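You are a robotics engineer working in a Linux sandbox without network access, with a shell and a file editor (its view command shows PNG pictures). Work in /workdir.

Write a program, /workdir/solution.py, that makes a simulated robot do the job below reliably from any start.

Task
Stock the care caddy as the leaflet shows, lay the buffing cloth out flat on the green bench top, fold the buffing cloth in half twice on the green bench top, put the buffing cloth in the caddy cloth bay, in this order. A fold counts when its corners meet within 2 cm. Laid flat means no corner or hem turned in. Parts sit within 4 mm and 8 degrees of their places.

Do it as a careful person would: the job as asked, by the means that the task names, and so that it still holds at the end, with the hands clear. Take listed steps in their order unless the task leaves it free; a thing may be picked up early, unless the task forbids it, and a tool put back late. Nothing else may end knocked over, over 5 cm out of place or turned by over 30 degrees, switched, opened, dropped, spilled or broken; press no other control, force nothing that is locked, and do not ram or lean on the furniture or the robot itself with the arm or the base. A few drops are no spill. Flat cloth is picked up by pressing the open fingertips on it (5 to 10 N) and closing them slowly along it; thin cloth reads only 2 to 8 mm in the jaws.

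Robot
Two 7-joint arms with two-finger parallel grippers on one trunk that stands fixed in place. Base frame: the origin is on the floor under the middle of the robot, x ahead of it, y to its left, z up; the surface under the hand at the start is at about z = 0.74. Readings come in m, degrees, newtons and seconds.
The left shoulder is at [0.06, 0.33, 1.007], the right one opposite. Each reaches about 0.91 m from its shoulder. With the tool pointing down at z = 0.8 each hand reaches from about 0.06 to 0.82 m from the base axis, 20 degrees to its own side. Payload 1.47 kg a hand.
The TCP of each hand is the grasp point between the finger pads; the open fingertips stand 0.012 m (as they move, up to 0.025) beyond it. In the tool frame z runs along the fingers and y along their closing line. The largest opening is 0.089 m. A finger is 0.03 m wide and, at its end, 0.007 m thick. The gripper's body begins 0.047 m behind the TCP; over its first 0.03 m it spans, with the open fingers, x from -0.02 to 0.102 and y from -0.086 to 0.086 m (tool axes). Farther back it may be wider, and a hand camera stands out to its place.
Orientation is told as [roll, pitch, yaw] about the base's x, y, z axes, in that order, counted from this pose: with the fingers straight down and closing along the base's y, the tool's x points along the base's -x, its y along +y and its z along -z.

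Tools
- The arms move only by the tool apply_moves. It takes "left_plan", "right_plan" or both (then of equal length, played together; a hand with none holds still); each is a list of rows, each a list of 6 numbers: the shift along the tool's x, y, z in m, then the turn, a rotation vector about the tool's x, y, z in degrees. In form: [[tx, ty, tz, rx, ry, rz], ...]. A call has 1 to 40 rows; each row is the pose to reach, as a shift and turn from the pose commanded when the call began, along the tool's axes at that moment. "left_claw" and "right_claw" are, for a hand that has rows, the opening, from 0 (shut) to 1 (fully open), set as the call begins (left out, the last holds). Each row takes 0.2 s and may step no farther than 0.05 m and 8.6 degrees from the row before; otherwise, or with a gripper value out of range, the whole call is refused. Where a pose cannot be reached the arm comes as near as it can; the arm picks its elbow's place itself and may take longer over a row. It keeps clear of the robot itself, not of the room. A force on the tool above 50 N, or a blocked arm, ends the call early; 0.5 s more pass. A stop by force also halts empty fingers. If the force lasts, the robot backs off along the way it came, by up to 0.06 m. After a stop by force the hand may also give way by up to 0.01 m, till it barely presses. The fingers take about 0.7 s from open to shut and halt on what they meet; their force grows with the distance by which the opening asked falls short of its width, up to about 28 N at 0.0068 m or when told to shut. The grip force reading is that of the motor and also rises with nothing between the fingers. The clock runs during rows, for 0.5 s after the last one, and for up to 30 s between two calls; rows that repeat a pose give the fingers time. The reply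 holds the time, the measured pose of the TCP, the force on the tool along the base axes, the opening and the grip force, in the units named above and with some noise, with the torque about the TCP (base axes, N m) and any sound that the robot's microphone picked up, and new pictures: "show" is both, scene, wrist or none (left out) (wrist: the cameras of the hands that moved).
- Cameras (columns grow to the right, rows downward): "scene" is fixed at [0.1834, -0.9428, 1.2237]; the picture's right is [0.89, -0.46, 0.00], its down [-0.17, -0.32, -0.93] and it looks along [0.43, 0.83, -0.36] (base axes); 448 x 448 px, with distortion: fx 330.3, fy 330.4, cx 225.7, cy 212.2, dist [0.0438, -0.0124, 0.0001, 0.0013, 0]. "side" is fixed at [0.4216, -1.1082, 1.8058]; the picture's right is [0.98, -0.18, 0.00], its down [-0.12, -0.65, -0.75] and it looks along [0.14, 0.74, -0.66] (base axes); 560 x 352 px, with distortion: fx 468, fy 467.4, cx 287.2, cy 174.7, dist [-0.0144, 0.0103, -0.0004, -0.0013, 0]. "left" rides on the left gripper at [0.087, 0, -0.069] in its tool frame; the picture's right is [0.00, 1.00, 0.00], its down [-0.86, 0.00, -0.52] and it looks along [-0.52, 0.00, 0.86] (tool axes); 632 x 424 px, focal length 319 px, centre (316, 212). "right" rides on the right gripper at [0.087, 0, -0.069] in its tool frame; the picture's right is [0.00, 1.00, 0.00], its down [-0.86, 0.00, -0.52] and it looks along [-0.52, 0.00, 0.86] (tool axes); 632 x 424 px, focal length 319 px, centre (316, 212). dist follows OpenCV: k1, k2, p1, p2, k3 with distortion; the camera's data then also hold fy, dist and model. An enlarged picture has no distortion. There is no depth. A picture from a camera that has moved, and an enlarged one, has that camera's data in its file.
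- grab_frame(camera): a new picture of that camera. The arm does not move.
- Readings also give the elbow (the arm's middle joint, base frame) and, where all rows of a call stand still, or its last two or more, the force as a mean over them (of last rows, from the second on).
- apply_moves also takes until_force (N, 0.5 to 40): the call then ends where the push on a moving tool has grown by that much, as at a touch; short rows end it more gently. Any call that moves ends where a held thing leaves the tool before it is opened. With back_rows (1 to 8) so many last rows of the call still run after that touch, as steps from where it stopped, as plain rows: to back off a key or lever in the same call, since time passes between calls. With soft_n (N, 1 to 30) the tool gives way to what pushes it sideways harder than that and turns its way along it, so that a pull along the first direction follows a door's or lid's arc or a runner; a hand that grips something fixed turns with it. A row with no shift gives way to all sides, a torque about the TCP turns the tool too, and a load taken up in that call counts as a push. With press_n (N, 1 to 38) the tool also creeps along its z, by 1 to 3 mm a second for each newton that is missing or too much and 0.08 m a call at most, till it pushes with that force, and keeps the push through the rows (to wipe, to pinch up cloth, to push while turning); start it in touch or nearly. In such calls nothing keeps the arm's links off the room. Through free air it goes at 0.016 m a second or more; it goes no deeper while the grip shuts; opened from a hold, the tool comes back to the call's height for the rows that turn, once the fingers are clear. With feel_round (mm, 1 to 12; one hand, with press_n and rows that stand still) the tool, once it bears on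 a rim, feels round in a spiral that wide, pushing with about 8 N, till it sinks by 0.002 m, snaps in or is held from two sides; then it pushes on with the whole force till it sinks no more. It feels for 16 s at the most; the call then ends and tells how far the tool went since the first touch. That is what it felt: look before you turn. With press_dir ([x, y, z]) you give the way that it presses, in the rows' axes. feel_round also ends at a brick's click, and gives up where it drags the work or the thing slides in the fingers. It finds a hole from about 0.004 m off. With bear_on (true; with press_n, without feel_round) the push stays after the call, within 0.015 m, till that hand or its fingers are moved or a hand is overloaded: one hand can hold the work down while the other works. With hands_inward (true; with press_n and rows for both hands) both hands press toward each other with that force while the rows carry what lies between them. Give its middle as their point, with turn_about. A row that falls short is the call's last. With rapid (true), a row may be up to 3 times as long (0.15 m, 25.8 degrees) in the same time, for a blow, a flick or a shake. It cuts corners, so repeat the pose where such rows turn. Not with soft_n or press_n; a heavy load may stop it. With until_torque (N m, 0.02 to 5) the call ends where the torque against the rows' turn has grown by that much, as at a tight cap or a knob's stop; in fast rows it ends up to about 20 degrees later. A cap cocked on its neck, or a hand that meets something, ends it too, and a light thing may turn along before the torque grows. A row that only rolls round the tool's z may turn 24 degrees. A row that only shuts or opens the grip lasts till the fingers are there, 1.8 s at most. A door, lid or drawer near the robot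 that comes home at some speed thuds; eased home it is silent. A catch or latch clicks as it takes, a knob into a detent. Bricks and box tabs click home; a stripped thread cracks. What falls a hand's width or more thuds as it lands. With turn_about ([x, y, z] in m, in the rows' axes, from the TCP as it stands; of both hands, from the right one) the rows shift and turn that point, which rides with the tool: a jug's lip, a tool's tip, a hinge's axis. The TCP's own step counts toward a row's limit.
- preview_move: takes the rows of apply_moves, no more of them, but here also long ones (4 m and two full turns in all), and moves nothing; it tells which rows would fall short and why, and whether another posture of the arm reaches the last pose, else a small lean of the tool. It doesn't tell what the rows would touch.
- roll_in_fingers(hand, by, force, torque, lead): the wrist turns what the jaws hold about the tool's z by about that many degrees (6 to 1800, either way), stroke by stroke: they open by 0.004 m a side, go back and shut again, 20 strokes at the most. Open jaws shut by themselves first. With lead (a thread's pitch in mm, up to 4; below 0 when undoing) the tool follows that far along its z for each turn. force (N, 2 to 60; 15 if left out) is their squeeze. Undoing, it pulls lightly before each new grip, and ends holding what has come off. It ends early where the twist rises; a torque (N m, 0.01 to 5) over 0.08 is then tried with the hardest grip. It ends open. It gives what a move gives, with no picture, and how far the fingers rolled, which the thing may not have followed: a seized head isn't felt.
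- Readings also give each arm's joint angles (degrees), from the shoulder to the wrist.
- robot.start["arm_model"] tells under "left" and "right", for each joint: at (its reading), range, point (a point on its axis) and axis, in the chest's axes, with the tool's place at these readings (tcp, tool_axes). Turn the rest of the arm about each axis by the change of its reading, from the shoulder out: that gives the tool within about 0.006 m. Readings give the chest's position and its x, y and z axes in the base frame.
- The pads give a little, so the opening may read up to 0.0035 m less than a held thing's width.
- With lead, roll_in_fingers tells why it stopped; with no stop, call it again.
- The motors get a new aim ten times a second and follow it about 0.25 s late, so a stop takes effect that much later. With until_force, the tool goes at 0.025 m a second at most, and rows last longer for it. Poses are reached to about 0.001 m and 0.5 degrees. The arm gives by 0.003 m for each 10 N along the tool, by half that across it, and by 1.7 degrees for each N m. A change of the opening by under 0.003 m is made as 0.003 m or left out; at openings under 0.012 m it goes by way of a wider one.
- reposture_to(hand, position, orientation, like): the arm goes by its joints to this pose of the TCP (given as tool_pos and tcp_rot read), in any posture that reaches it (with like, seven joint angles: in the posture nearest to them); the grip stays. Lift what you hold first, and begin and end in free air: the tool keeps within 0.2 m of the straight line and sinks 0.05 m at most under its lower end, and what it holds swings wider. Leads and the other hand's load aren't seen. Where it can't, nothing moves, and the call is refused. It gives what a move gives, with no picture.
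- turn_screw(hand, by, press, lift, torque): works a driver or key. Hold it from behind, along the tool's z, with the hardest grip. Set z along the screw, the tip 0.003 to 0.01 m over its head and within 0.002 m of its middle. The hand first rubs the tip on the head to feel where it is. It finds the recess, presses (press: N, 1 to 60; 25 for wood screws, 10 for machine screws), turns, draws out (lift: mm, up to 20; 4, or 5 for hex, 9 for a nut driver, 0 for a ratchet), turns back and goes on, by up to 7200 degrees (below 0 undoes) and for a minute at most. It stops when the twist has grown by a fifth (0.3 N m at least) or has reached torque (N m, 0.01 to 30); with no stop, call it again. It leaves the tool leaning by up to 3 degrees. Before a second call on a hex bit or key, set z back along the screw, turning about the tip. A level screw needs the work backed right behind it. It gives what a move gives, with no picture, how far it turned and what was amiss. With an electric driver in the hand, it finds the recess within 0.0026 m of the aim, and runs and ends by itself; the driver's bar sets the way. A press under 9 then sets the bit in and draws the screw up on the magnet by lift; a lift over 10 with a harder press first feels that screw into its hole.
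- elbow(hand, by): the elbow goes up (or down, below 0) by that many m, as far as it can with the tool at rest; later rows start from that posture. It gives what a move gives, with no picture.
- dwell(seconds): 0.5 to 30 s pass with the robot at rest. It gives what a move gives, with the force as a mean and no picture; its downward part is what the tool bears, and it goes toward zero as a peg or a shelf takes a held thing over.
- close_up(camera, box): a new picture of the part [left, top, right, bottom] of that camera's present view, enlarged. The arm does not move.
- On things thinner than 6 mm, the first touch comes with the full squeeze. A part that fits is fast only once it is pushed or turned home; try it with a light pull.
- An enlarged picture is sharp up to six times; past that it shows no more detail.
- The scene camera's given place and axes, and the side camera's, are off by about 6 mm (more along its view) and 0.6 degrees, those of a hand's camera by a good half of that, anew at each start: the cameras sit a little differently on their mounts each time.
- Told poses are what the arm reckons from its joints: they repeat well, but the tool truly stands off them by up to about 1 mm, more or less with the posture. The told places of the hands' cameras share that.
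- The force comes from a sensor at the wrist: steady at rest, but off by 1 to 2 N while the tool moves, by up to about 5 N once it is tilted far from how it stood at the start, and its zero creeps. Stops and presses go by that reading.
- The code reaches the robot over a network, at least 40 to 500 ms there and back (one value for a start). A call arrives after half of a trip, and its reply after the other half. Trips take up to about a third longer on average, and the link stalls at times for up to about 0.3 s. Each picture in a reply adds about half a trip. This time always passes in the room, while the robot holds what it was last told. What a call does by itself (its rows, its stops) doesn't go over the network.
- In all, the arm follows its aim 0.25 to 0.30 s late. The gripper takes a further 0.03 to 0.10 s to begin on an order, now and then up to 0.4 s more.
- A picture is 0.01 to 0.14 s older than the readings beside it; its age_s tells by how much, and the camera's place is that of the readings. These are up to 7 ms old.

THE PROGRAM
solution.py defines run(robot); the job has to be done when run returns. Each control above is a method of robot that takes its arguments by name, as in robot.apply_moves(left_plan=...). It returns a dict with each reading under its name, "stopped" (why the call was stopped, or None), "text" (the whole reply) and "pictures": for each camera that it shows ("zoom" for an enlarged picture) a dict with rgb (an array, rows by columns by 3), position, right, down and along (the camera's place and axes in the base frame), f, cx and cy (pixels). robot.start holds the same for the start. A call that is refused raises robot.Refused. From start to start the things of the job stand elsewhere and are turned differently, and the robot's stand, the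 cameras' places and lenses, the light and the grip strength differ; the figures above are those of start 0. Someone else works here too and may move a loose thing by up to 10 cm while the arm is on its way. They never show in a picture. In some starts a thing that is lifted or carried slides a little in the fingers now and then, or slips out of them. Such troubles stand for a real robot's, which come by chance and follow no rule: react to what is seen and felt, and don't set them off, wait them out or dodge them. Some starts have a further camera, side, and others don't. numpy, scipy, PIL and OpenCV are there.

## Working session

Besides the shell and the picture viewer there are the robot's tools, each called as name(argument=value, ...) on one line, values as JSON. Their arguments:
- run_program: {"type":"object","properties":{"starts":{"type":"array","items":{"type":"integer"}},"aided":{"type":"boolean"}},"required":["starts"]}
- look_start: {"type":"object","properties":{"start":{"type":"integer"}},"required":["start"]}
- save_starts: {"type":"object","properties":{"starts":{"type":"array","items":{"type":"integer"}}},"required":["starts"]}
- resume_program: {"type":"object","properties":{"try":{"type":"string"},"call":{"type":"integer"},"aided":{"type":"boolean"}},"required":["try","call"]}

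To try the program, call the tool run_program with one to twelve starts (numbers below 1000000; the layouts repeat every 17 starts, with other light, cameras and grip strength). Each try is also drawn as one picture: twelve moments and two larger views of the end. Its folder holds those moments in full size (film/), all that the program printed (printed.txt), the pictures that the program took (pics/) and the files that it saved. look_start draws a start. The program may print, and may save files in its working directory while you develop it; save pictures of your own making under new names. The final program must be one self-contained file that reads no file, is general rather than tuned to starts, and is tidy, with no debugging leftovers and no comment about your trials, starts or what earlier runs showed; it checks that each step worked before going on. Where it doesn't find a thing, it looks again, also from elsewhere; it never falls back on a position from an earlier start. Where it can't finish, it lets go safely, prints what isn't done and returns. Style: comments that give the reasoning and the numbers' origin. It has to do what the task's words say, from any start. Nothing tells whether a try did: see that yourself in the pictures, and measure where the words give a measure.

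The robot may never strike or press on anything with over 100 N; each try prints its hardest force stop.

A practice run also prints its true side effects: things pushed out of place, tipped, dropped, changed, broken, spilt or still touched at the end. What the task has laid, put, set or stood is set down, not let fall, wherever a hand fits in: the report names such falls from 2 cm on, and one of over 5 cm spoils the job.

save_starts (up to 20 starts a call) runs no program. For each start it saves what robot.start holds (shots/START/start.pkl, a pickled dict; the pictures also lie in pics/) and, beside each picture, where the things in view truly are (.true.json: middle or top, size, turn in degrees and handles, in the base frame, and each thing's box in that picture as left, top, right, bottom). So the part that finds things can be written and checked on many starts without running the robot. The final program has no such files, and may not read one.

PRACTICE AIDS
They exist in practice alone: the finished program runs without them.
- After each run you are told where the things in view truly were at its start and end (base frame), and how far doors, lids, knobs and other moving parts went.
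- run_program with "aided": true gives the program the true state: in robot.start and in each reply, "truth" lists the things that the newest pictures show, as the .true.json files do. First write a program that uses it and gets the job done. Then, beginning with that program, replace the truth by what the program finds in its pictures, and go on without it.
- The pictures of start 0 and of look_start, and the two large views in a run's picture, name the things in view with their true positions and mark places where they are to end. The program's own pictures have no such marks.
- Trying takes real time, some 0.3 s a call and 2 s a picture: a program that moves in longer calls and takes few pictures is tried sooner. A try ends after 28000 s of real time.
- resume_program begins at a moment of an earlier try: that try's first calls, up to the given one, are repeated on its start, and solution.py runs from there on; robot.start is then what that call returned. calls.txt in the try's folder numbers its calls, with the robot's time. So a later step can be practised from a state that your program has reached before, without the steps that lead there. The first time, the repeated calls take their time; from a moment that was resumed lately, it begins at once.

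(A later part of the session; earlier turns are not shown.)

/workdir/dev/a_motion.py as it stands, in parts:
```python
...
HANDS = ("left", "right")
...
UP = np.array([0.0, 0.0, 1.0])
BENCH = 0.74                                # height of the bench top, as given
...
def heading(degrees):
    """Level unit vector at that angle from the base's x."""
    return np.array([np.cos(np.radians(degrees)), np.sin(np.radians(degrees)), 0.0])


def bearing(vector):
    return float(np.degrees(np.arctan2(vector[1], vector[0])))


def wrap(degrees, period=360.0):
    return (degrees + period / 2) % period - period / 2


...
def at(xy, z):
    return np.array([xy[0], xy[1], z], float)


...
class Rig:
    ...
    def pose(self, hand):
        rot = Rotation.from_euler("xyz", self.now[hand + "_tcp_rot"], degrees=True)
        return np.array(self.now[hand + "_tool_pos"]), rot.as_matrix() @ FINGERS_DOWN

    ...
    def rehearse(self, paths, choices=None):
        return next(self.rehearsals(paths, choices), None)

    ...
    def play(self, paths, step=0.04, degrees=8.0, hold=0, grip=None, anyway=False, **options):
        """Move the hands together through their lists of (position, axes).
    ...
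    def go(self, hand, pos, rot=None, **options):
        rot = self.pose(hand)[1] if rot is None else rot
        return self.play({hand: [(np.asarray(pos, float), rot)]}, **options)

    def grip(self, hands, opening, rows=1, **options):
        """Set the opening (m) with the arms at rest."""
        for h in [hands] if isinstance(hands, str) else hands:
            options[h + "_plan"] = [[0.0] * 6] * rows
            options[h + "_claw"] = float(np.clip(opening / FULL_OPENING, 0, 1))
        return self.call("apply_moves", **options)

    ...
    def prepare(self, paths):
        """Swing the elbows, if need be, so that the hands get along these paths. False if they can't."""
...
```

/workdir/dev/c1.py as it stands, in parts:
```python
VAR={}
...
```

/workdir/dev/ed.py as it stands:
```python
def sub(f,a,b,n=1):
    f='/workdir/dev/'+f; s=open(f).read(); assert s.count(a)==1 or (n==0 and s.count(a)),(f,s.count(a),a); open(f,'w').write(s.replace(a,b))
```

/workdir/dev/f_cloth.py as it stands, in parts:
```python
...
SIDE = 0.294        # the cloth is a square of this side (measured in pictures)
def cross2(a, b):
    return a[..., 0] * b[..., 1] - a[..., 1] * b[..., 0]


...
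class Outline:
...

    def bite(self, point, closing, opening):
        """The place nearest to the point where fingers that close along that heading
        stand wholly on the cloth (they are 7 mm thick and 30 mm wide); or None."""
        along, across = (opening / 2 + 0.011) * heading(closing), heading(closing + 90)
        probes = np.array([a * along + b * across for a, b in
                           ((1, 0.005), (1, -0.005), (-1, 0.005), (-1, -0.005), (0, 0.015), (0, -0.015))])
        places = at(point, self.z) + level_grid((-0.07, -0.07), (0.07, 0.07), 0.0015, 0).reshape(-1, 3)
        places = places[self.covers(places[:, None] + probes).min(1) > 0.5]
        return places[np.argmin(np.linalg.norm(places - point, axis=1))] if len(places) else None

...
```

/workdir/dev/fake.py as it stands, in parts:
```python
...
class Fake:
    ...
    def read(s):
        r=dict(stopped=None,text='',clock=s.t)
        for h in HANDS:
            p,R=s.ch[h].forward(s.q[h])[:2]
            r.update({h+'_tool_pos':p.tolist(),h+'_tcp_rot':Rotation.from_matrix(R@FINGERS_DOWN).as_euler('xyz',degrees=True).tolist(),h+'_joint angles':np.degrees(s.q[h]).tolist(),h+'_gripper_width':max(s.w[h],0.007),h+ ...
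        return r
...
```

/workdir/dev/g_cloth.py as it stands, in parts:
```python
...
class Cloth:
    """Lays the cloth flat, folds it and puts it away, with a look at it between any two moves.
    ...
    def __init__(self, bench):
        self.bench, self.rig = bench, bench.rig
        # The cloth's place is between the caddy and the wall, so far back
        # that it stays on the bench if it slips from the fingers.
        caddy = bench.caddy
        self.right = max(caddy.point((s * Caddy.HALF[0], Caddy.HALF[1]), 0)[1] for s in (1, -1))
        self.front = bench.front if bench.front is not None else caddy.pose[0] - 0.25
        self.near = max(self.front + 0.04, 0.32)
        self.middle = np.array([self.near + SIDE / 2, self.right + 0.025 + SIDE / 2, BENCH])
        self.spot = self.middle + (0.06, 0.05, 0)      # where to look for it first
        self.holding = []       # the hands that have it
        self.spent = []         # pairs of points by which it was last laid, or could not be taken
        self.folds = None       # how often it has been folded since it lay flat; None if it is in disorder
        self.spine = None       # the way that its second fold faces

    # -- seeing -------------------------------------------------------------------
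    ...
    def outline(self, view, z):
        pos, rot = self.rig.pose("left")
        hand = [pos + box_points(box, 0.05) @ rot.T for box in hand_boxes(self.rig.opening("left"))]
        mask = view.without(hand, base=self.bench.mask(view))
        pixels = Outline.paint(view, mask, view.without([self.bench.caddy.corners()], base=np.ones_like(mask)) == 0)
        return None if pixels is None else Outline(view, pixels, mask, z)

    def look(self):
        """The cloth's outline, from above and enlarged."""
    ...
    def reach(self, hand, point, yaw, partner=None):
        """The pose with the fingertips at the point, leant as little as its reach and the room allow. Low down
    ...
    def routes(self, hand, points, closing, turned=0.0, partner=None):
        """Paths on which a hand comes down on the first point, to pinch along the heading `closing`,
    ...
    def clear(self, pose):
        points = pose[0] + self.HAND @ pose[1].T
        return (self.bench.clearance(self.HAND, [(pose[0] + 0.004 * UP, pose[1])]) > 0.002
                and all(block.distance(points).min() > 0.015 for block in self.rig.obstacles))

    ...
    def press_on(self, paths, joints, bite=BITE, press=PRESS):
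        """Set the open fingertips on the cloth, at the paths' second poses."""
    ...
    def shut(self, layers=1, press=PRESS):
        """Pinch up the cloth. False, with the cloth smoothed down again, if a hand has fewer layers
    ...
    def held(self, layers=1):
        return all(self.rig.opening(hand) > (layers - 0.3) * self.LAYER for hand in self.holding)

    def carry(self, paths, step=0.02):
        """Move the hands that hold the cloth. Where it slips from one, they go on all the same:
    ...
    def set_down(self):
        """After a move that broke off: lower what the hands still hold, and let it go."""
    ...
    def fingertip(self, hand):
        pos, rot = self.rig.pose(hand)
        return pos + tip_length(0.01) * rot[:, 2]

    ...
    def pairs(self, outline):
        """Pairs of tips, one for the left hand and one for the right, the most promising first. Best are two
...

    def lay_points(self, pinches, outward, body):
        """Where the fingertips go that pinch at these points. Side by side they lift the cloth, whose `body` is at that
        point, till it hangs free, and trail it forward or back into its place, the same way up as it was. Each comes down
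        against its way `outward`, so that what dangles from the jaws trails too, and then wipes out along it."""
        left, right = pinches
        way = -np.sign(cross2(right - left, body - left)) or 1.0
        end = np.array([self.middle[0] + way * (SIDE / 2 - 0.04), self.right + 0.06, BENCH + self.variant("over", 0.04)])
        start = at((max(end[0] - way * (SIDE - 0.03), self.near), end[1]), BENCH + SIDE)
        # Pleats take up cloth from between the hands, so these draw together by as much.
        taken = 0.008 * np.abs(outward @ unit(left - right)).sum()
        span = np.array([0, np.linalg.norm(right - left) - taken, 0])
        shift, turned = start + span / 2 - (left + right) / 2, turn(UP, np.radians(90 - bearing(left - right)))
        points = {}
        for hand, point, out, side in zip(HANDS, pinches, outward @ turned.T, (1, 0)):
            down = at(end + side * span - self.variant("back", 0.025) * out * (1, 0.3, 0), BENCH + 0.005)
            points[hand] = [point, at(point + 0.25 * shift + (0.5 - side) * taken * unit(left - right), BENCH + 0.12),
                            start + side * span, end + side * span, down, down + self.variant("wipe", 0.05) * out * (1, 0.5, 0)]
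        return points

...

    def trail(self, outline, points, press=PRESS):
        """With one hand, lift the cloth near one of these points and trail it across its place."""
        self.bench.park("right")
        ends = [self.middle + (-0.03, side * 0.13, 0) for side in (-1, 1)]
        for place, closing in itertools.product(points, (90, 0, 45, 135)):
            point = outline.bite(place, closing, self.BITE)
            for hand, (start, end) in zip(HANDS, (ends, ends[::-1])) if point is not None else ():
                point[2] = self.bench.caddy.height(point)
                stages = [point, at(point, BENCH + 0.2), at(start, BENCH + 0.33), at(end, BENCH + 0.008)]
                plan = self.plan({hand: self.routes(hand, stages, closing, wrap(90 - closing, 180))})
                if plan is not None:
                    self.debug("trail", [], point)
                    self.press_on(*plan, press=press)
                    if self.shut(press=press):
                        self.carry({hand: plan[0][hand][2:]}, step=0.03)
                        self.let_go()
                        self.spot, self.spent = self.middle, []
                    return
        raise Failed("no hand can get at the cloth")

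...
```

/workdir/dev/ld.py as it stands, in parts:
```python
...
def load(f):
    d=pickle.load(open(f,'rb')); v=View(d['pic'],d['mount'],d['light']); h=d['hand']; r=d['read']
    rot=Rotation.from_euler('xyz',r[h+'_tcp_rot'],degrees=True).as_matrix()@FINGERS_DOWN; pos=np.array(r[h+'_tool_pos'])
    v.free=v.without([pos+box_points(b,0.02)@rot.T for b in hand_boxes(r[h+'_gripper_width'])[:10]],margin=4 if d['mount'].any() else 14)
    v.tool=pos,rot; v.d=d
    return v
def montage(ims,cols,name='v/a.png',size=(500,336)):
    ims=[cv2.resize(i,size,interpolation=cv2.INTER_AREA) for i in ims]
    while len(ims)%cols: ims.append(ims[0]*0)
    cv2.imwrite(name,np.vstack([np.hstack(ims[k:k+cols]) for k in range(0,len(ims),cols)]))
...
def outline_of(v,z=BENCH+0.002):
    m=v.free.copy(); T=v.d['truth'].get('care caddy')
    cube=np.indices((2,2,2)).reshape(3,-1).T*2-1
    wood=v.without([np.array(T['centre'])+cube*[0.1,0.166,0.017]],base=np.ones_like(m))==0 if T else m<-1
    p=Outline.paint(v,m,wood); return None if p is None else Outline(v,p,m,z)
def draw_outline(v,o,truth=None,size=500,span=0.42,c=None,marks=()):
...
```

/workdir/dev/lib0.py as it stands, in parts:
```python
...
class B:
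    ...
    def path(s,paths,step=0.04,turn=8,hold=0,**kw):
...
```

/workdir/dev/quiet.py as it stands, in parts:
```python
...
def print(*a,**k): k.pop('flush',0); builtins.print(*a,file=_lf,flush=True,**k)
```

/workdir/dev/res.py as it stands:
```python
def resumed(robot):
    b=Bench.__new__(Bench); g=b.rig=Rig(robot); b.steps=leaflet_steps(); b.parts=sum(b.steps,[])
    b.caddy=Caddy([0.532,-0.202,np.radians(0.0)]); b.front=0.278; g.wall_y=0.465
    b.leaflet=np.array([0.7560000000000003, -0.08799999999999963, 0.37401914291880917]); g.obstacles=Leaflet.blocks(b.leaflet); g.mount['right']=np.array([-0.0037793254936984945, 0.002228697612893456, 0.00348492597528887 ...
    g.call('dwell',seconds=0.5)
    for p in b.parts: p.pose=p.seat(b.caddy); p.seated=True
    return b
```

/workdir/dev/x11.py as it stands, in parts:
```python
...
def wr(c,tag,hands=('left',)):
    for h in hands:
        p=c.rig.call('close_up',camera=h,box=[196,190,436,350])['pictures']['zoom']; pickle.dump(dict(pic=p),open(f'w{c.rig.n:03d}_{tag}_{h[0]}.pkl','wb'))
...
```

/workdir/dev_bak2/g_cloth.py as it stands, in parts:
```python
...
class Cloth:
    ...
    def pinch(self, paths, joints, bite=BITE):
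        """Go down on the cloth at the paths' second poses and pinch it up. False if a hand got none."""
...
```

```bash
cd /workdir; cat dev/h_run.py dev/dbg.py dev/quiet.py dev/r1.py dev/c1.py dev/x11.py dev/x9.py dev/x10.py dev/mkres.py dev/res.py dev/wr.py dev/story.py dev/ld.py
```

```text
# ---------------------------------------------------------------------------
# The job
# ---------------------------------------------------------------------------
def run(robot):
    bench = Bench(robot)
    try:
        bench.look_round()
        Stocker(bench).stock()
        Cloth(bench).stow()
    except (Failed, robot.Refused) as trouble:
        print(f"Not done: {trouble}.")
    for hand in HANDS:
        bench.park(hand)


# ======================= DEBUG =======================
import time,pickle,traceback
np.set_printoptions(precision=1,suppress=True,linewidth=170)
_Rig=Rig
class Rig(_Rig):
    def __init__(s,robot):
        super().__init__(robot); s.truth={}; s.t0=time.time(); s.n=0; s.note(robot.start); s.tag=''; s.log=[]
    def note(s,r):
        for t in r.get('truth') or []: s.truth[t['name']]=t
    def call(s,name,**a):
        try: r=super().call(name,**a)
        except s.robot.Refused as e: print('   REFUSED',name,e,a.get('hand'),a.get('like'),np.degrees(s.joints()[a.get('hand','left')])); raise
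        s.note(r); s.n+=1
        if 'other arm' in r['text']: print('   ARMS',round(s.room(s.joints(),[]),3),[np.degrees(q).round().tolist() for q in s.joints().values()])
        for l in r['text'].split('\n'):
            if not l.startswith(('left_','right_','clock','chest','stops so far','taken','left joints allow','right joints allow')) and 'times; it has' not in l and 'as much as was asked' not in l and l.strip(): s.log.append(f'{s.n} {l}'); QUIET and any(q in l for q in QUIET) or print('   !',s.n,l[:160])
        return r
    def say(s,tag,h):
        r=s.now
        print(f"#{s.n} {tag} t={r['clock']} rt={time.time()-s.t0:.0f} {h[0]} p={r[h+'_tool_pos']} F={r[h+'_wrist_force']} w={r[h+'_gripper_width']} g={r[h+'_finger_force']} sw={np.degrees(Chain.swivel(s.chain[h].forward(s.joints()[h])[2])):.0f}",flush=True)
    def cloth(s):
        t=s.truth['buffing cloth']; print('  cloth',t['own_corners'],t['lies_open'],t['top_z']); return np.array(t['own_corners'])
    def play(s,paths,**k):
        try: return super().play(paths,**k)
        except Failed:
            J=s.joints(); rows=s.rows({h:s.pose(h) for h in paths},paths,0.04,10.)
            for ps in zip(*rows.values()):
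                J2=dict(J,**{h:s.chain[h].solve(J[h],*p) for h,p in zip(rows,ps)}); bad=any(q is None for q in J2.values())
                if bad or s.slack(J2,rows)<0 or s.room(J2,rows)<0.008:
                    print('   WHY',list(rows),[(p[0]*1000).round() for p in ps],[np.degrees(q).round() for q in J.values()],None if bad else (round(s.slack(J2,rows),2),round(s.room(J2,rows),3))); break
                J=J2
            raise
QUIET=[]
_hand_view=hand_view
def hand_view(rig,hand,reply=None):
    reply=reply or rig.call('grab_frame',camera=hand)
    v=_hand_view(rig,hand,reply); v.n=rig.n
    import sys
    pickle.dump(dict(pic=reply['pictures'].get('zoom') or reply['pictures'][hand],hand=hand,mount=rig.mount[hand],light=v.light,read={k:x for k,x in rig.now.items() if k not in('pictures','text')},truth=dict(rig.truth),who=sys._getframe(1).f_code.co_name),open(f'p{rig.n:03d}{hand[0]}.pkl','wb'))
    return v
# all prints go to a file, not to the reply
import builtins
_lf=open('log.txt','w')
def print(*a,**k): k.pop('flush',0); builtins.print(*a,file=_lf,flush=True,**k)
def _tr(s,g):
    t=s.rig.truth.get(g.part.name)
    if not t: return ''
    f,a=g.part_at(*s.rig.pose('right')); return (np.array(t['centre'])-f-a[:,2]*g.part.shape.height/2)@s.rig.pose('right')[1]*1e3,t['tilt']
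def _d0(s,L):
    g=L['grasp']; print(f"#{s.rig.n} {g.part.key} up={g.part.upright()} yaw{g.yaw} p{g.pitch} sure={g.part.sure:.2f} low",(L['pose'][0]-g.part.pose[0])@L['rot']*1e3,round(L['agreed'],2),L['stopped'] or '')
def _d(s,L):
    g=L['grasp']; print(f"     held w={s.rig.opening('right')} dy={s.dy*1e3:.1f}",L['values']*[1e3,57.3],'match %.2f still %.2f'%(L['match'],L['still']),'true',*_tr(s,g))
def _d2(s,L):
    g=L['grasp']; f=g.part_at(*s.rig.pose('right'))[0]; print('     in:',L['miss'][:2]*1e3,(f-L['seat'])*1e3,'misfit',round(s.bench.misfit,2),'t',s.rig.now['clock'])
Stocker.debug=_d; Stocker.debug2=_d2; Stocker.debug0=_d0
def run(robot):
    b=Bench(robot)
    try:
        b.look_round(); print('cad',b.caddy.pose*[1e3,1e3,57.3],round(b.caddy.misfit,2),[p.key for p in b.parts if p.pose is None])
        Stocker(b).stock()
    except Exception: print(traceback.format_exc()[-600:])
    print('rt',round(time.time()-b.rig.t0),b.rig.now['clock'],[p.key for p in b.parts if not p.seated])
VAR={}
def _snap(s,tag):
    g=s.rig; cam='side' if 'side' in g.robot.start['pictures'] or getattr(g,'hasside',False) else 'scene'
    if not hasattr(g,'sv'): g.sv=View(g.robot.start['pictures'].get(cam) or g.call('grab_frame',camera=cam)['pictures'][cam])
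    hs=list(s.holding) or None
    c=np.mean([s.fingertip(h) for h in hs],0) if hs else s.spot.copy(); c=(c+at(s.middle,(c[2]+BENCH)/2))/2
    u=g.sv.project(c); r=g.sv.f*0.22/np.linalg.norm(c-g.sv.pos); H,W=g.sv.rgb.shape[:2]
    u=np.clip(u,[1.5*r,r],[W-1.5*r,H-r])
    p=g.call('close_up',camera=cam,box=[int(u[0]-1.5*r),int(u[1]-r),int(u[0]+1.5*r),int(u[1]+r)])['pictures']['zoom']
    pickle.dump(dict(pic=p,truth=dict(g.truth)),open(f'x{g.n:03d}_{tag}.pkl','wb'))
def _cd(s,tag,hands,*a):
    r=s.rig.now; f=lambda v:np.round(np.array(v)*1e3).astype(int).tolist()
    if tag=='sides':
        o=a[0]; q,stray=o.quadrangle(); t=s.rig.truth.get('buffing cloth'); s.open=1 if s.folds else o.area/SIDE**2
        print(f"#{s.rig.n} t={r['clock']:.0f} LOOK folds={s.folds} open={o.area/SIDE**2:.2f} whole={o.whole} sides",f(np.linalg.norm(q-np.roll(q,1,0),axis=1)),'stray',f(stray),'mid',f(o.centre[:2]),*(['truth',f(t['own_corners']),t['lies_open'],t['top_z']] if t else []))
        return
    if tag not in ('carried','open'): print(f"#{s.rig.n} t={r['clock']:.0f} {tag}",*[f"{h[0]}{f(s.fingertip(h))} yaw{bearing(-s.rig.pose(h)[1][:,0])%360:.0f} ln{np.degrees(np.arccos(-s.rig.pose(h)[1][2,2])):.0f} sw{np.degrees(Chain.swivel(s.rig.chain[h].forward(s.rig.joints()[h])[2])):.0f} F{r[h+'_wrist_force']} w{r[h+'_gripper_width']*1e3:.1f}" for h in hands],*[f(x) for x in a])
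    if tag in SNAP: _snap(s,tag)
    if tag in WRIST and s.open>0.4:
        for h in hands:
            p=s.rig.call('close_up',camera=h,box=[226,170,406,350])['pictures']['zoom']; pickle.dump(dict(pic=p),open(f'w{s.rig.n:03d}_{tag}_{h[0]}.pkl','wb'))
SNAP=(); WRIST=()
Cloth.debug=_cd; Cloth.variant=lambda s,k,d:VAR.get(k,d)
VAR['rounds']=16
def run(robot):
    b=Bench(robot); g=b.rig
    try:
        b.look_round(); print('cad',b.caddy.pose*[1e3,1e3,57.3],round(b.caddy.misfit,2),[p.key for p in b.parts if p.pose is None],b.front,g.wall_y)
        Stocker(b).stock()
    except Exception: print(traceback.format_exc()[-900:])
    try:
        print('CLOTH',g.n)
        Cloth(b).stow(); print('DONE')
    except Exception: print(traceback.format_exc()[-900:])
    for h in HANDS: b.park(h)
    print('rt',round(time.time()-g.t0),g.now['clock'],[p.key for p in b.parts if not p.seated])
import os
RUN=int(os.path.basename(os.getcwd())[:3])
def show(c):
    o=c.look(); c.debug('sides',[],o); return o
def wr(c,tag,hands=('left',)):
    for h in hands:
        p=c.rig.call('close_up',camera=h,box=[196,190,436,350])['pictures']['zoom']; pickle.dump(dict(pic=p),open(f'w{c.rig.n:03d}_{tag}_{h[0]}.pkl','wb'))
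def mv(c,d,**k):
    g=c.rig; return g.play({h:[(g.pose(h)[0]+d,g.pose(h)[1])] for h in HANDS},anyway=True,**k)
def lay(c,o,way,margin,back,press,opening,wipe,over=0.04,bite=0.045):
    g=c.rig; q=o.quadrangle()[0]; q=q[np.argsort(q[:,0]*way)][2:]; L,R=q[np.argsort(-q[:,1])]
    al=unit(L-R); out=np.cross(al,UP)*way; u=heading(0)*way
    P=[at(L-0.016*al-(margin+bite/2)*out,BENCH),at(R+0.016*al-(margin+bite/2)*out,BENCH)]
    span=np.array([0,np.linalg.norm(P[0]-P[1]),0]); end=np.array([c.middle[0]+way*(SIDE/2-0.07),c.right+0.06,BENCH+over]); start=at((max(end[0]-way*(SIDE-0.03),c.near),end[1]),BENCH+SIDE)
    pts={h:[p,at(p+0.25*(start+s*span-p),BENCH+0.12),start+s*span,end+s*span,at(end+s*span-back*u,BENCH+0.005)] for h,p,s in zip(HANDS,P,(1,0))}
    plan=c.plan({h:c.routes(h,pts[h],bearing(out),wrap(90-bearing(al))) for h in HANDS})
    c.press_on(*plan,bite=bite)
    if not c.shut(): return
    wr(c,'shut'); paths=plan[0]
    c.carry({h:p[2:5] for h,p in paths.items()},step=0.03); wr(c,'over')
    c.carry({h:p[5:] for h,p in paths.items()},step=0.012); wr(c,'down')
    g.grip(HANDS,0.0,rows=4,press_n=press); c.debug('pressed',HANDS); wr(c,'press')
    w=0
    for op in (0.02,0.04,opening):
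        mv(c,(op-w)/2*u,step=0.008,grip=op,hold=1,press_n=press); w=op; c.debug('op',HANDS); wr(c,'op')
    if wipe: mv(c,wipe*u,step=0.01,hold=1,press_n=press); wr(c,'wipe')
    mv(c,0.05*UP,step=0.02); wr(c,'up'); c.holding=[]; c.spot=c.middle
V=[dict(margin=0.011,back=0.0,press=6,opening=0.06,wipe=0.03),dict(margin=0.025,back=0.035,press=6,opening=0.06,wipe=0.05,over=0.05)]
def run(robot):
    b=resumed(robot); g=b.rig; c=Cloth(b); c.spot=c.middle; v=V[RUN%len(V)]; print(v)
    o=show(c); lay(c,o,-1,**v); o=show(c)
    print('rt',time.time()-g.t0,time.strftime('%X'))
def show(c):
    o=c.look(); c.debug('sides',[],o); return o
def drag(c,moves,closing=None,press=5,bite=0.06):
    # moves: {hand:(point,vector)}
    g=c.rig
    if 'right' not in moves: c.bench.park('right')
    plan=c.plan({h:c.routes(h,[at(p,BENCH),at(p+v,BENCH)],bearing(v)+90 if closing is None else closing) for h,(p,v) in moves.items()})
    if plan is None: print('no plan'); return
    c.press_on(*plan,bite=bite,press=press); c.debug('pressed',c.holding)
    g.play({h:[(g.pose(h)[0]+v,g.pose(h)[1])] for h,(p,v) in moves.items()},step=0.012,press_n=press,hold=1); c.debug('dragged',c.holding)
    g.play({h:[(g.pose(h)[0]+0.05*UP,g.pose(h)[1])] for h in moves},step=0.02); c.holding=[]
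SNAP=('dragged',)
def run(robot):
    b=resumed(robot); g=b.rig; c=Cloth(b); c.spot=c.middle
    o=show(c)
    drag(c,{'left':(np.array([0.52,0.235,BENCH]),np.array([0,0.11,0]))}); o=show(c)
    drag(c,{'left':(np.array([0.46,0.14,BENCH]),np.array([0,-0.11,0]))}); o=show(c)
    drag(c,{'left':(np.array([0.41,0.235,BENCH]),np.array([-0.04,0.11,0]))}); o=show(c)
import os
def show(c):
    o=c.look(); c.debug('sides',[],o); return o
SNAP=('stretched','over','laid','open')
def run(robot):
    print(os.getcwd(),os.listdir('.'))
    b=resumed(robot); g=b.rig; c=Cloth(b); c.spot=c.middle
    for k in range(3):
        o=show(c); print(c.lay_out(o))
    show(c)
# mkres.py RUN_startS -> dev/res.py : a bench as that run knew it
exec(open('/workdir/dev/ld.py').read())
run=sys.argv[1].replace('/','_start'); n=int(run.split('start')[1])
d=pickle.load(open(sorted(glob.glob(f'runs/{run}/p*r.pkl'))[-1],'rb')); c=d['truth']['care caddy']
g,vs,T=shot(n%17); lf=Leaflet.find(vs); c0=T['care caddy']['centre']
open('/workdir/dev/res.py','w').write(f'''
def resumed(robot):
    b=Bench.__new__(Bench); g=b.rig=Rig(robot); b.steps=leaflet_steps(); b.parts=sum(b.steps,[])
    b.caddy=Caddy([{c['centre'][0]},{c['centre'][1]},np.radians({c['yaw']+90})]); b.front={c0[0]-0.254}; g.wall_y={c0[1]+0.667}
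    b.leaflet=np.array({lf.tolist()}); g.obstacles=Leaflet.blocks(b.leaflet); g.mount['right']=np.array({d['mount'].tolist()}); g.hasside=True
    g.call('dwell',seconds=0.5)
    for p in b.parts: p.pose=p.seat(b.caddy); p.seated=True
    return b
''')

def resumed(robot):
    b=Bench.__new__(Bench); g=b.rig=Rig(robot); b.steps=leaflet_steps(); b.parts=sum(b.steps,[])
    b.caddy=Caddy([0.532,-0.202,np.radians(0.0)]); b.front=0.278; g.wall_y=0.465
    b.leaflet=np.array([0.7560000000000003, -0.08799999999999963, 0.37401914291880917]); g.obstacles=Leaflet.blocks(b.leaflet); g.mount['right']=np.array([-0.0037793254936984945, 0.002228697612893456, 0.003484925975288879, -0.0022024294160156283, -0.0021986987802941173, -0.0020480123172380094]); g.hasside=True
    g.call('dwell',seconds=0.5)
    for p in b.parts: p.pose=p.seat(b.caddy); p.seated=True
    return b
# wr.py RUN... : per run one row of wrist close-ups and the last top view
exec(open('/workdir/dev/ld.py').read())
import os
rows=[]
for r in sys.argv[1:]:
    run=glob.glob(f'runs/{r}_*')[0]; ims=[]
    for f in sorted(glob.glob(run+'/w*.pkl')):
        im=cv2.resize(pickle.load(open(f,'rb'))['pic']['rgb'][:,:,::-1],(330,220),interpolation=cv2.INTER_AREA); cv2.putText(im,r+' '+os.path.basename(f)[5:-6],(4,16),0,0.5,(255,255,255),2); ims.append(im)
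    v=load(sorted(glob.glob(run+'/p*r.pkl'))[-1]); o=outline_of(v); im=draw_outline(v,o,v.d['truth']['buffing cloth']['own_corners'],size=220,span=0.37)
    ims.append(np.hstack([im,np.zeros((220,110,3),np.uint8)]))
    while len(ims)%5: ims.append(ims[0]*0)
    rows+=ims
montage(rows,5,size=(330,220))
# story.py RUN_startS [from [to]]: top views and side snapshots in order
exec(open('/workdir/dev/ld.py').read())
import os
ims=[]; N=330
for spec in sys.argv[1:]:
    run,*r=spec.split(':'); lo=int(r[0]) if r and r[0] else 0; hi=int(r[1]) if len(r)>1 else 9999
    run=run.replace('/','_start')
    fs=sorted(glob.glob(f'runs/{run}/p*r.pkl')+glob.glob(f'runs/{run}/x*.pkl'),key=lambda f:int(os.path.basename(f)[1:4]))
    for f in fs:
        b=os.path.basename(f); n=int(b[1:4])
        if not lo<=n<=hi: continue
        if b[0]=='x':
            im=pickle.load(open(f,'rb'))['pic']['rgb'][:,:,::-1]; h,w=im.shape[:2]; im=np.ascontiguousarray(im[:,max(w-h,0)//2:max(w-h,0)//2+h])
        else:
            d=pickle.load(open(f,'rb'))
            if d['who'] not in ('look','enlarged') or d['pic']['f']<345: continue
            v=load(f); o=outline_of(v)
            if o is None: continue
            im=draw_outline(v,o,d['truth'].get('buffing cloth',{}).get('own_corners'),size=N,span=max(0.25,np.ptp(o.points,axis=0).max()+0.07))
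        im=cv2.resize(im,(N,N),interpolation=cv2.INTER_AREA); cv2.putText(im,run.split('start')[1]+' '+b[1:-4],(4,16),0,0.5,(255,255,255),2); ims.append(im)
montage(ims,min(6,len(ims)),size=(N,N)); print(len(ims))
import sys,pickle,glob,json,time
exec(''.join(open(f'/workdir/dev/{n}.py').read() for n in ('a_motion','b_view','c_find')))
np.set_printoptions(precision=2,suppress=True,linewidth=170)
class FakeRobot: pass
def shot(s):
    d=pickle.load(open(f'/workdir/shots/{s}/start.pkl','rb')); T={}
    for f in glob.glob(f'/workdir/shots/{s}/pics/*.true.json'):
        for t in json.load(open(f))['things']: T[t['name']]=t
    r=FakeRobot(); r.start=d; g=Rig(r)
    return g,[hand_view(g,h,d) for h in HANDS],T
def load(f):
    d=pickle.load(open(f,'rb')); v=View(d['pic'],d['mount'],d['light']); h=d['hand']; r=d['read']
    rot=Rotation.from_euler('xyz',r[h+'_tcp_rot'],degrees=True).as_matrix()@FINGERS_DOWN; pos=np.array(r[h+'_tool_pos'])
    v.free=v.without([pos+box_points(b,0.02)@rot.T for b in hand_boxes(r[h+'_gripper_width'])[:10]],margin=4 if d['mount'].any() else 14)
    v.tool=pos,rot; v.d=d
    return v
def montage(ims,cols,name='v/a.png',size=(500,336)):
    ims=[cv2.resize(i,size,interpolation=cv2.INTER_AREA) for i in ims]
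    while len(ims)%cols: ims.append(ims[0]*0)
    cv2.imwrite(name,np.vstack([np.hstack(ims[k:k+cols]) for k in range(0,len(ims),cols)]))
exec(open('/workdir/dev/f_cloth.py').read())
def outline_of(v,z=BENCH+0.002):
    m=v.free.copy(); T=v.d['truth'].get('care caddy')
    cube=np.indices((2,2,2)).reshape(3,-1).T*2-1
    wood=v.without([np.array(T['centre'])+cube*[0.1,0.166,0.017]],base=np.ones_like(m))==0 if T else m<-1
    p=Outline.paint(v,m,wood); return None if p is None else Outline(v,p,m,z)
def draw_outline(v,o,truth=None,size=500,span=0.42,c=None,marks=()):
    c=o.middle if c is None else c; k=size/span
    G=np.stack(np.meshgrid(c[0]+(size/2-np.arange(size))/k,c[1]+(size/2-np.arange(size))/k,indexing='ij'),-1); G=np.dstack([G,np.full((size,size),c[2])])
    im=np.ascontiguousarray(v.sample(v.rgb,v.project(G))[:,:,::-1]); P=lambda p:(int(round(size/2-(p[1]-c[1])*k)),int(round(size/2-(p[0]-c[0])*k)))
    if o is not None:
        for p in o.points[::4]: cv2.circle(im,P(p),0,(255,255,255),-1)
        for t in o.tips():
            cv2.line(im,P(t.point),P(t.point-0.012*t.inward),(0,0,255),1); cv2.putText(im,'%.2f'%t.merit if t.merit>0.02 else '',P(t.point-0.022*t.inward+(0,0.012,0)),0,0.42,(0,255,255),1)
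    for i,p in enumerate(truth if truth is not None else []):
        q=v.onto(v.project(np.array(p)),c[2]); cv2.circle(im,P(q),5,(255,0,0),1); cv2.putText(im,str(i),(P(q)[0]+5,P(q)[1]+14),0,0.45,(255,0,0),1)
    for p in marks: cv2.drawMarker(im,P(p),(255,0,255),cv2.MARKER_CROSS,10,2)
    return im
```

```bash
cd /workdir; ls runs | grep 028; python3 - <<'E'
import re
s=open('dev/story.py').read()
s=s.replace("fs=sorted(glob.glob(f'runs/{run}/p*r.pkl')+glob.glob(f'runs/{run}/x*.pkl')","fs=sorted(glob.glob(f'runs/{run}/p*r.pkl')+([] if os.environ.get('TOP') else glob.glob(f'runs/{run}/x*.pkl'))")
s=s.replace("N=330","N=int(os.environ.get('N',330))").replace("min(6,len(ims))","min(1980//N,len(ims))")
open('dev/story.py','w').write(s)
E
TOP=1 N=245 python3 dev/story.py 028/0 028/2; nproc; python3 -c "import mujoco" 
```

```text
028_start0
028_start1
028_start11
028_start12
028_start15
028_start2
028_start3
028_start5
32
2
```

View /workdir/v/a.png

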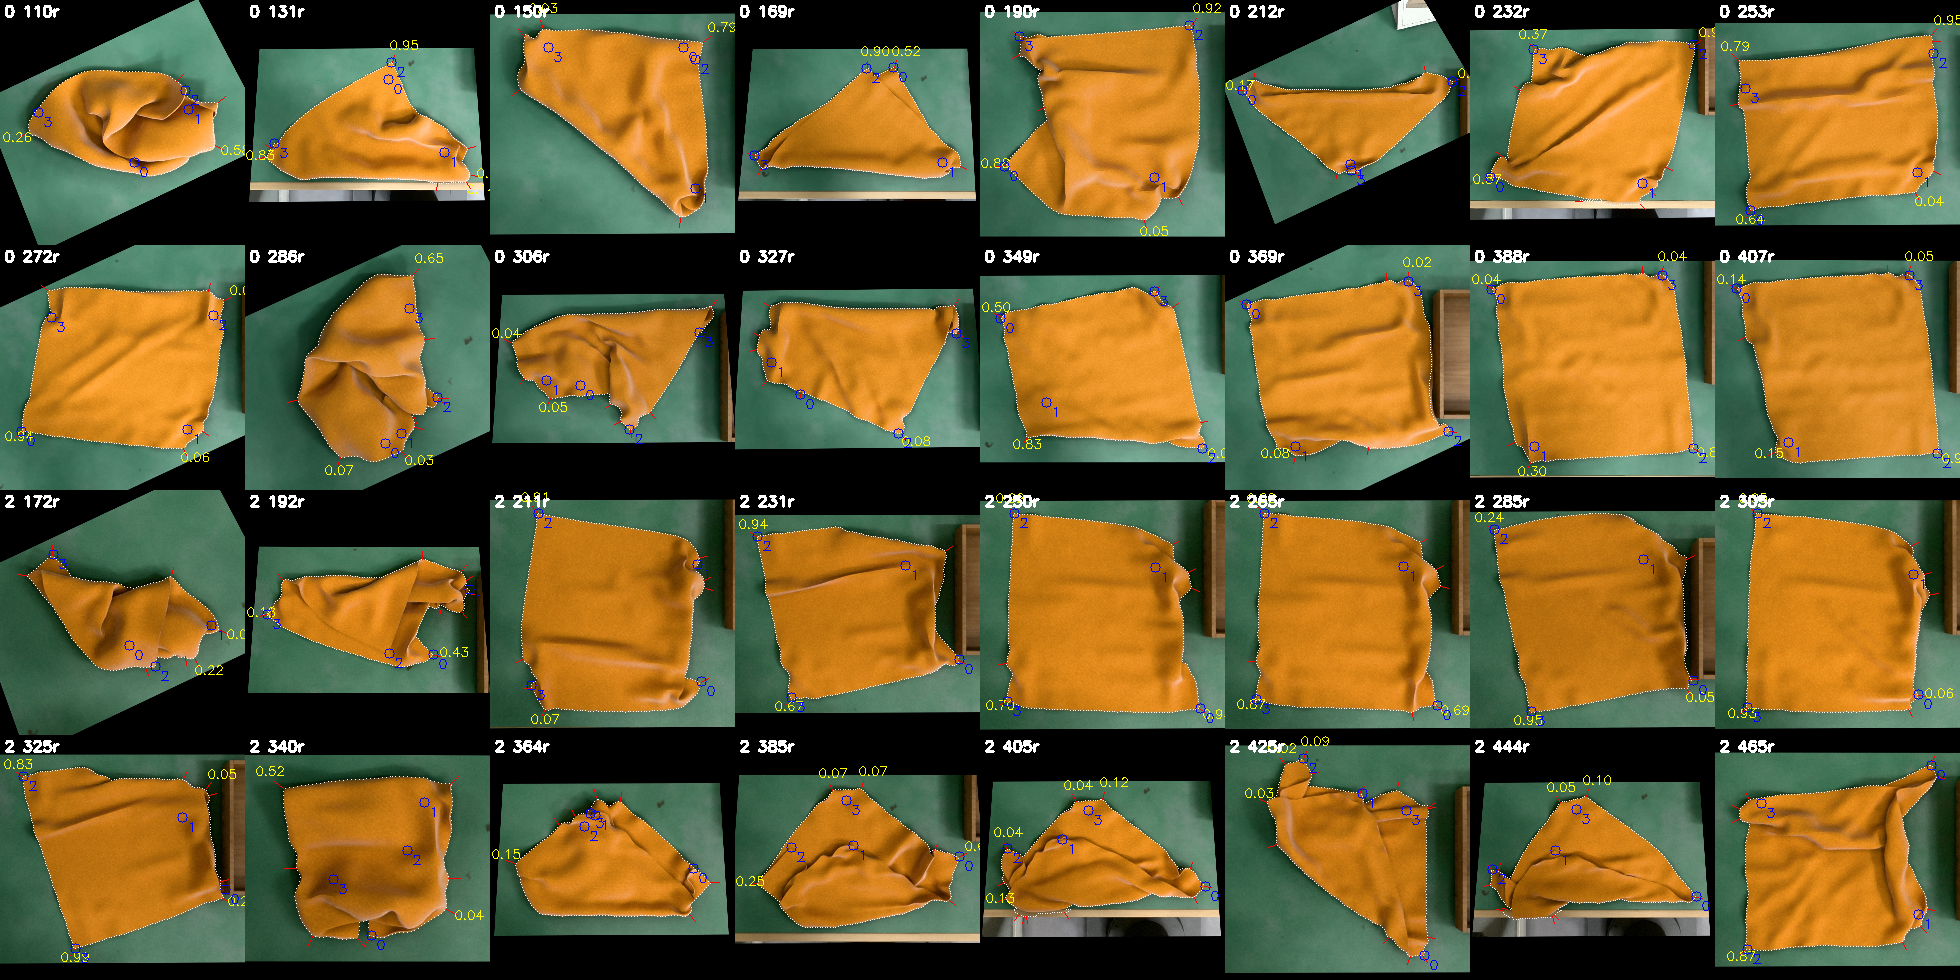

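```bash
cd /workdir; cp -r dev dev_bak3; python3 - <<'E'
s=open('dev/g_cloth.py').read()
a=s.index("    def lay_points(self"); b=s.index("    def trail(self")
new='''    def lay_points(self, pinches, way):
        """Where the fingertips go that pinch at these points. Side by side they lift the cloth till it hangs free, and
        trail it into its place along `way`. They go farther along than down, so that it lands taut. The last 6 mm are
        backward, to turn outward the bit of hem that dangles from the jaws; then they have to go on as they open."""
        left, right = pinches
        hanging = SIDE - 0.045      # the rest is in the jaws
        end = at((self.near + (hanging + 0.02 if way[0] > 0 else 0.06), self.right + 0.06), BENCH + self.variant("over", 0.018))
        start = at(end - way * (hanging + 0.02), BENCH + SIDE)
        down = at(end - self.variant("back", 0.006) * way, BENCH + 0.004)
        stages = [start, at(start + 0.005 * way, BENCH + hanging + 0.01), end, down, down + 0.045 * way]
        span = np.linalg.norm(right - left) * heading(90)
        shift = start + span / 2 - (left + right) / 2
        return {hand: [point, at(point + 0.25 * shift, BENCH + 0.12)] + [stage + side * span for stage in stages]
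                for hand, point, side in zip(HANDS, pinches, (1, 0))}

    def lay_out(self, outline):
        """Take the cloth in both hands, draw it taut and lay it down, the same way up as it was. The pleats
        run along the line between the hands, as any others would turn the sides in. False if no pair of tips is in reach."""
        for a, b in self.pairs(outline)[:12]:
            line = bearing(b.point - a.point)
            side = np.sign(cross2(b.point - a.point, outline.centre - a.point)) or 1.0
            # An own corner tells how its hem runs.
            closings = [line + 90 * side + (tip.merit > 0.3) * np.clip(wrap(bearing(tip.inward) - line - 45, 90), -30, 30)
                        for tip in (a, b)]
            pinches = [outline.bite(tip.point, closing, self.BITE, self.variant("margin", 0.011)) for tip, closing in zip((a, b), closings)]
            if any(point is None for point in pinches):
                continue
            way = -side * heading(0)
            points = self.lay_points([at(point, BENCH) for point in pinches], way)
            close = np.linalg.norm(pinches[1] - pinches[0]) < 0.215      # upright, the wrists need that much
            plan = self.plan({hand: self.routes(hand, points[hand], closing, wrap(bearing(-way) - closing),
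                                                closing + turned * side if close else None)
                              for hand, closing, turned in zip(HANDS, closings, (-90, 90))})
            if plan is not None:
                self.debug("chose", [], a.point, b.point, (a.merit, b.merit), way / 1e3)
                self.press_on(*plan)
                if self.shut():
                    self.stretch_and_lay(plan[0], way)
                else:
                    self.spent.append((a.point, b.point))
                return True
        return False

    def stretch_and_lay(self, paths, way):
        """Lift the cloth; the left hand draws it taut, as far as the wall lets it; then both lay it down."""
        rig, (pos, rot) = self.rig, paths["left"][3]

        def widened(by):
            return {"left": [(p + (0, by, 0), r) for p, r in paths["left"][3:]], "right": paths["right"][3:]}

        self.carry({hand: path[2:4] for hand, path in paths.items()}, step=0.03)
        most = min(1.3 * SIDE - (pos[1] - paths["right"][3][0][1]), 0.2)
        most = next((by for by in np.arange(most, 0, -0.02) if rig.rehearse(widened(by))), 0.0)
        if most and self.held() and rig.prepare({"left": widened(most)["left"][:1]}):
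            rig.go("left", pos + (0, most, 0), rot, step=0.005, until_force=2.0)
        self.debug("stretched", HANDS)
        # Eased by 4 mm, the hem lands straight but not under strain.
        paths = widened(max(rig.pose("left")[0][1] - pos[1] - self.variant("ease", 0.004), 0))
        self.carry({hand: path[:-2] for hand, path in paths.items()}, step=0.03)
        self.debug("over", HANDS)
        self.carry({hand: path[-2:-1] for hand, path in paths.items()}, step=0.008)
        self.spot, self.spent = self.middle, [[self.fingertip(hand) for hand in HANDS]]
        self.iron(way)

    def iron(self, way):
        """Let go by undoing the pinch. The fingers press on the cloth; the inner one goes on a little, and
        the outer one by the whole opening more, which draws the pleat out flat."""
        rig, press, opened = self.rig, self.variant("press", 6), 0.0
        rig.grip(self.holding, 0.0, rows=4, press_n=press)
        self.debug("pressed", HANDS)
        for opening in (0.02, 0.04, 0.06):
            shift = ((opening - opened) / 2 + self.variant("wipe", 0.005)) * way
            rig.play({hand: [(rig.pose(hand)[0] + shift, rig.pose(hand)[1])] for hand in self.holding},
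                     step=0.008, grip=opening, hold=1, anyway=True, press_n=press)
            opened = opening
            self.debug("op", HANDS)
        self.lift_off()

'''
s=s[:a]+new+s[b:]
s=s.replace('''        self.holding = []
        self.debug("open", hands)
        rig.play({hand: [(rig.pose(hand)[0] + 0.05 * UP, rig.pose(hand)[1])] for hand in hands},
                 step=0.02, anyway=True)
''','''        self.lift_off()

    def lift_off(self):
        rig, hands, self.holding = self.rig, self.holding, []
        self.debug("open", hands)
        rig.play({hand: [(rig.pose(hand)[0] + 0.05 * UP, rig.pose(hand)[1])] for hand in hands},
                 step=0.02, anyway=True)
        self.debug("up", hands)
''')
open('dev/g_cloth.py','w').write(s)
exec(open('/workdir/dev/ed.py').read())
sub('f_cloth.py','def bite(self, point, closing, opening):','def bite(self, point, closing, opening, margin=0.011):')
sub('f_cloth.py','(opening / 2 + 0.011) * heading','(opening / 2 + margin) * heading')
sub('r1.py',"('carried','open')","('carried','open','op','up')")
sub('r1.py',"box=[226,170,406,350]","box=[196,190,436,350]")
E
cat > dev/x12.py <<'E'
import os
RUN=int(os.path.basename(os.getcwd())[:3])
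def show(c):
    o=c.look(); c.debug('sides',[],o); return o
WRIST=('shut','over','pressed','open','up')
V=[dict(),dict(back=0),dict(margin=0.018,over=0.026,back=0.012),dict(margin=0.006,over=0.014,back=0)]
def run(robot):
    b=resumed(robot); g=b.rig; c=Cloth(b); c.spot=c.middle
    for v in V:
        o=show(c); VAR.clear(); VAR.update(v); print(v)
        try: print(c.lay_out(o))
        except Failed: print(traceback.format_exc()); c.set_down()
    show(c)
    print('rt',time.time()-g.t0,time.strftime('%X'))
E
cat > dev/wr.py <<'E'
# wr.py RUN[/S][:lo:hi] [l|r]: per lay one row of wrist close-ups and the next top view
exec(open('/workdir/dev/ld.py').read())
import os
spec,*r=sys.argv[1].split(':'); hs=sys.argv[2] if len(sys.argv)>2 else 'l'
lo=int(r[0]) if r and r[0] else 0; hi=int(r[1]) if len(r)>1 else 9999
run=glob.glob('runs/'+(spec.replace('/','_start') if '/' in spec else spec+'_*'))[0]
rows=[]; cur={h:[] for h in hs}
for f in sorted(glob.glob(run+'/w*.pkl')+glob.glob(run+'/p*r.pkl'),key=lambda f:int(os.path.basename(f)[1:4])):
    b=os.path.basename(f)
    if not lo<=int(b[1:4])<=hi: continue
    if b[0]=='w':
        if b[-5] not in hs+'t' : continue
        h=b[:-4].split('_')[-1][0]
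        if h not in hs: continue
        im=cv2.resize(pickle.load(open(f,'rb'))['pic']['rgb'][:,:,::-1],(330,220),interpolation=cv2.INTER_AREA); cv2.putText(im,b[1:-4],(4,16),0,0.5,(255,255,255),2); cur[h].append(im)
    elif cur[hs[0]]:
        v=load(f)
        if v.f<345: continue
        o=outline_of(v); im=draw_outline(v,o,v.d['truth'].get('buffing cloth',{}).get('own_corners'),size=220,span=0.37); im=np.hstack([im,np.zeros((220,110,3),np.uint8)])
        for h in hs: rows.append(cur[h]+[im]); cur[h]=[]
n=max(map(len,rows)); montage([x for r in rows for x in r+[r[0]*0]*(n-len(r))],n,size=(330,220))
E
./mk.sh quiet.py r1.py c1.py res.py x12.py; cat dev/ed.py
```

```text
2359 ../solution.py
def sub(f,a,b,n=1):
    f='/workdir/dev/'+f; s=open(f).read(); assert s.count(a)==1 or (n==0 and s.count(a)),(f,s.count(a),a); open(f,'w').write(s.replace(a,b))Traceback (most recent call last):
  File "<stdin>", line 100, in <module>
  File "<string>", line 2, in sub
AssertionError: ('/workdir/dev/r1.py', 0, "('carried','open')")
```

resume_program(try="023_start4", call=138, aided=true)

```text
start 4: the program ran to its end; ended at 501 s after 134 calls; force stops 0; side effects: none; picture: runs/033_start4/film.png
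truly, at the start (base frame, m): guitar polish bottle middle [0.384, -0.277, 0.796], turned -124.0 degrees; lemon oil bottle middle [0.405, 0.113, 0.789], turned 51.0 degrees; fret paste tin middle [0.38, -0.13, 0.753], turned 21.0 degrees; string cleaner stick middle [0.313, -0.243, 0.78], turned 66.0 degrees; fret eraser middle [0.343, -0.404, 0.754], turned 131.0 degrees; dusting brush middle [0.406, 0.041, 0.79], turned -118.0 degrees; buffing cloth middle [0.571, 0.201, 0.761], its own corners [[0.522, 0.175, 0.741], [0.596, 0.086, 0.741], [0.515, 0.154, 0.75], [0.576, 0.353, 0.741]], 25% lying open; green bench top top [0.677, 0.035, 0.74], turned 90.0 degrees; caddy cloth bay top [0.532, -0.136, 0.746], turned 90.0 degrees; care caddy middle [0.532, -0.202, 0.757], turned -90.0 degrees
truly, at the end (base frame, m): guitar polish bottle middle [0.384, -0.277, 0.796], turned -124.0 degrees; lemon oil bottle middle [0.599, -0.262, 0.797], turned 51.0 degrees; fret paste tin middle [0.38, -0.13, 0.753], turned 21.0 degrees; string cleaner stick middle [0.313, -0.243, 0.78], turned 66.0 degrees; fret eraser middle [0.343, -0.404, 0.754], turned 131.0 degrees; dusting brush middle [0.472, -0.261, 0.798], turned -118.0 degrees; buffing cloth middle [0.453, 0.155, 0.742], its own corners [[0.602, 0.297, 0.741], [0.595, 0.005, 0.741], [0.304, 0.014, 0.742], [0.311, 0.298, 0.743]], 99% lying open; green bench top top [0.677, 0.035, 0.74], turned 90.0 degrees; caddy cloth bay top [0.532, -0.136, 0.746], turned 90.0 degrees
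```

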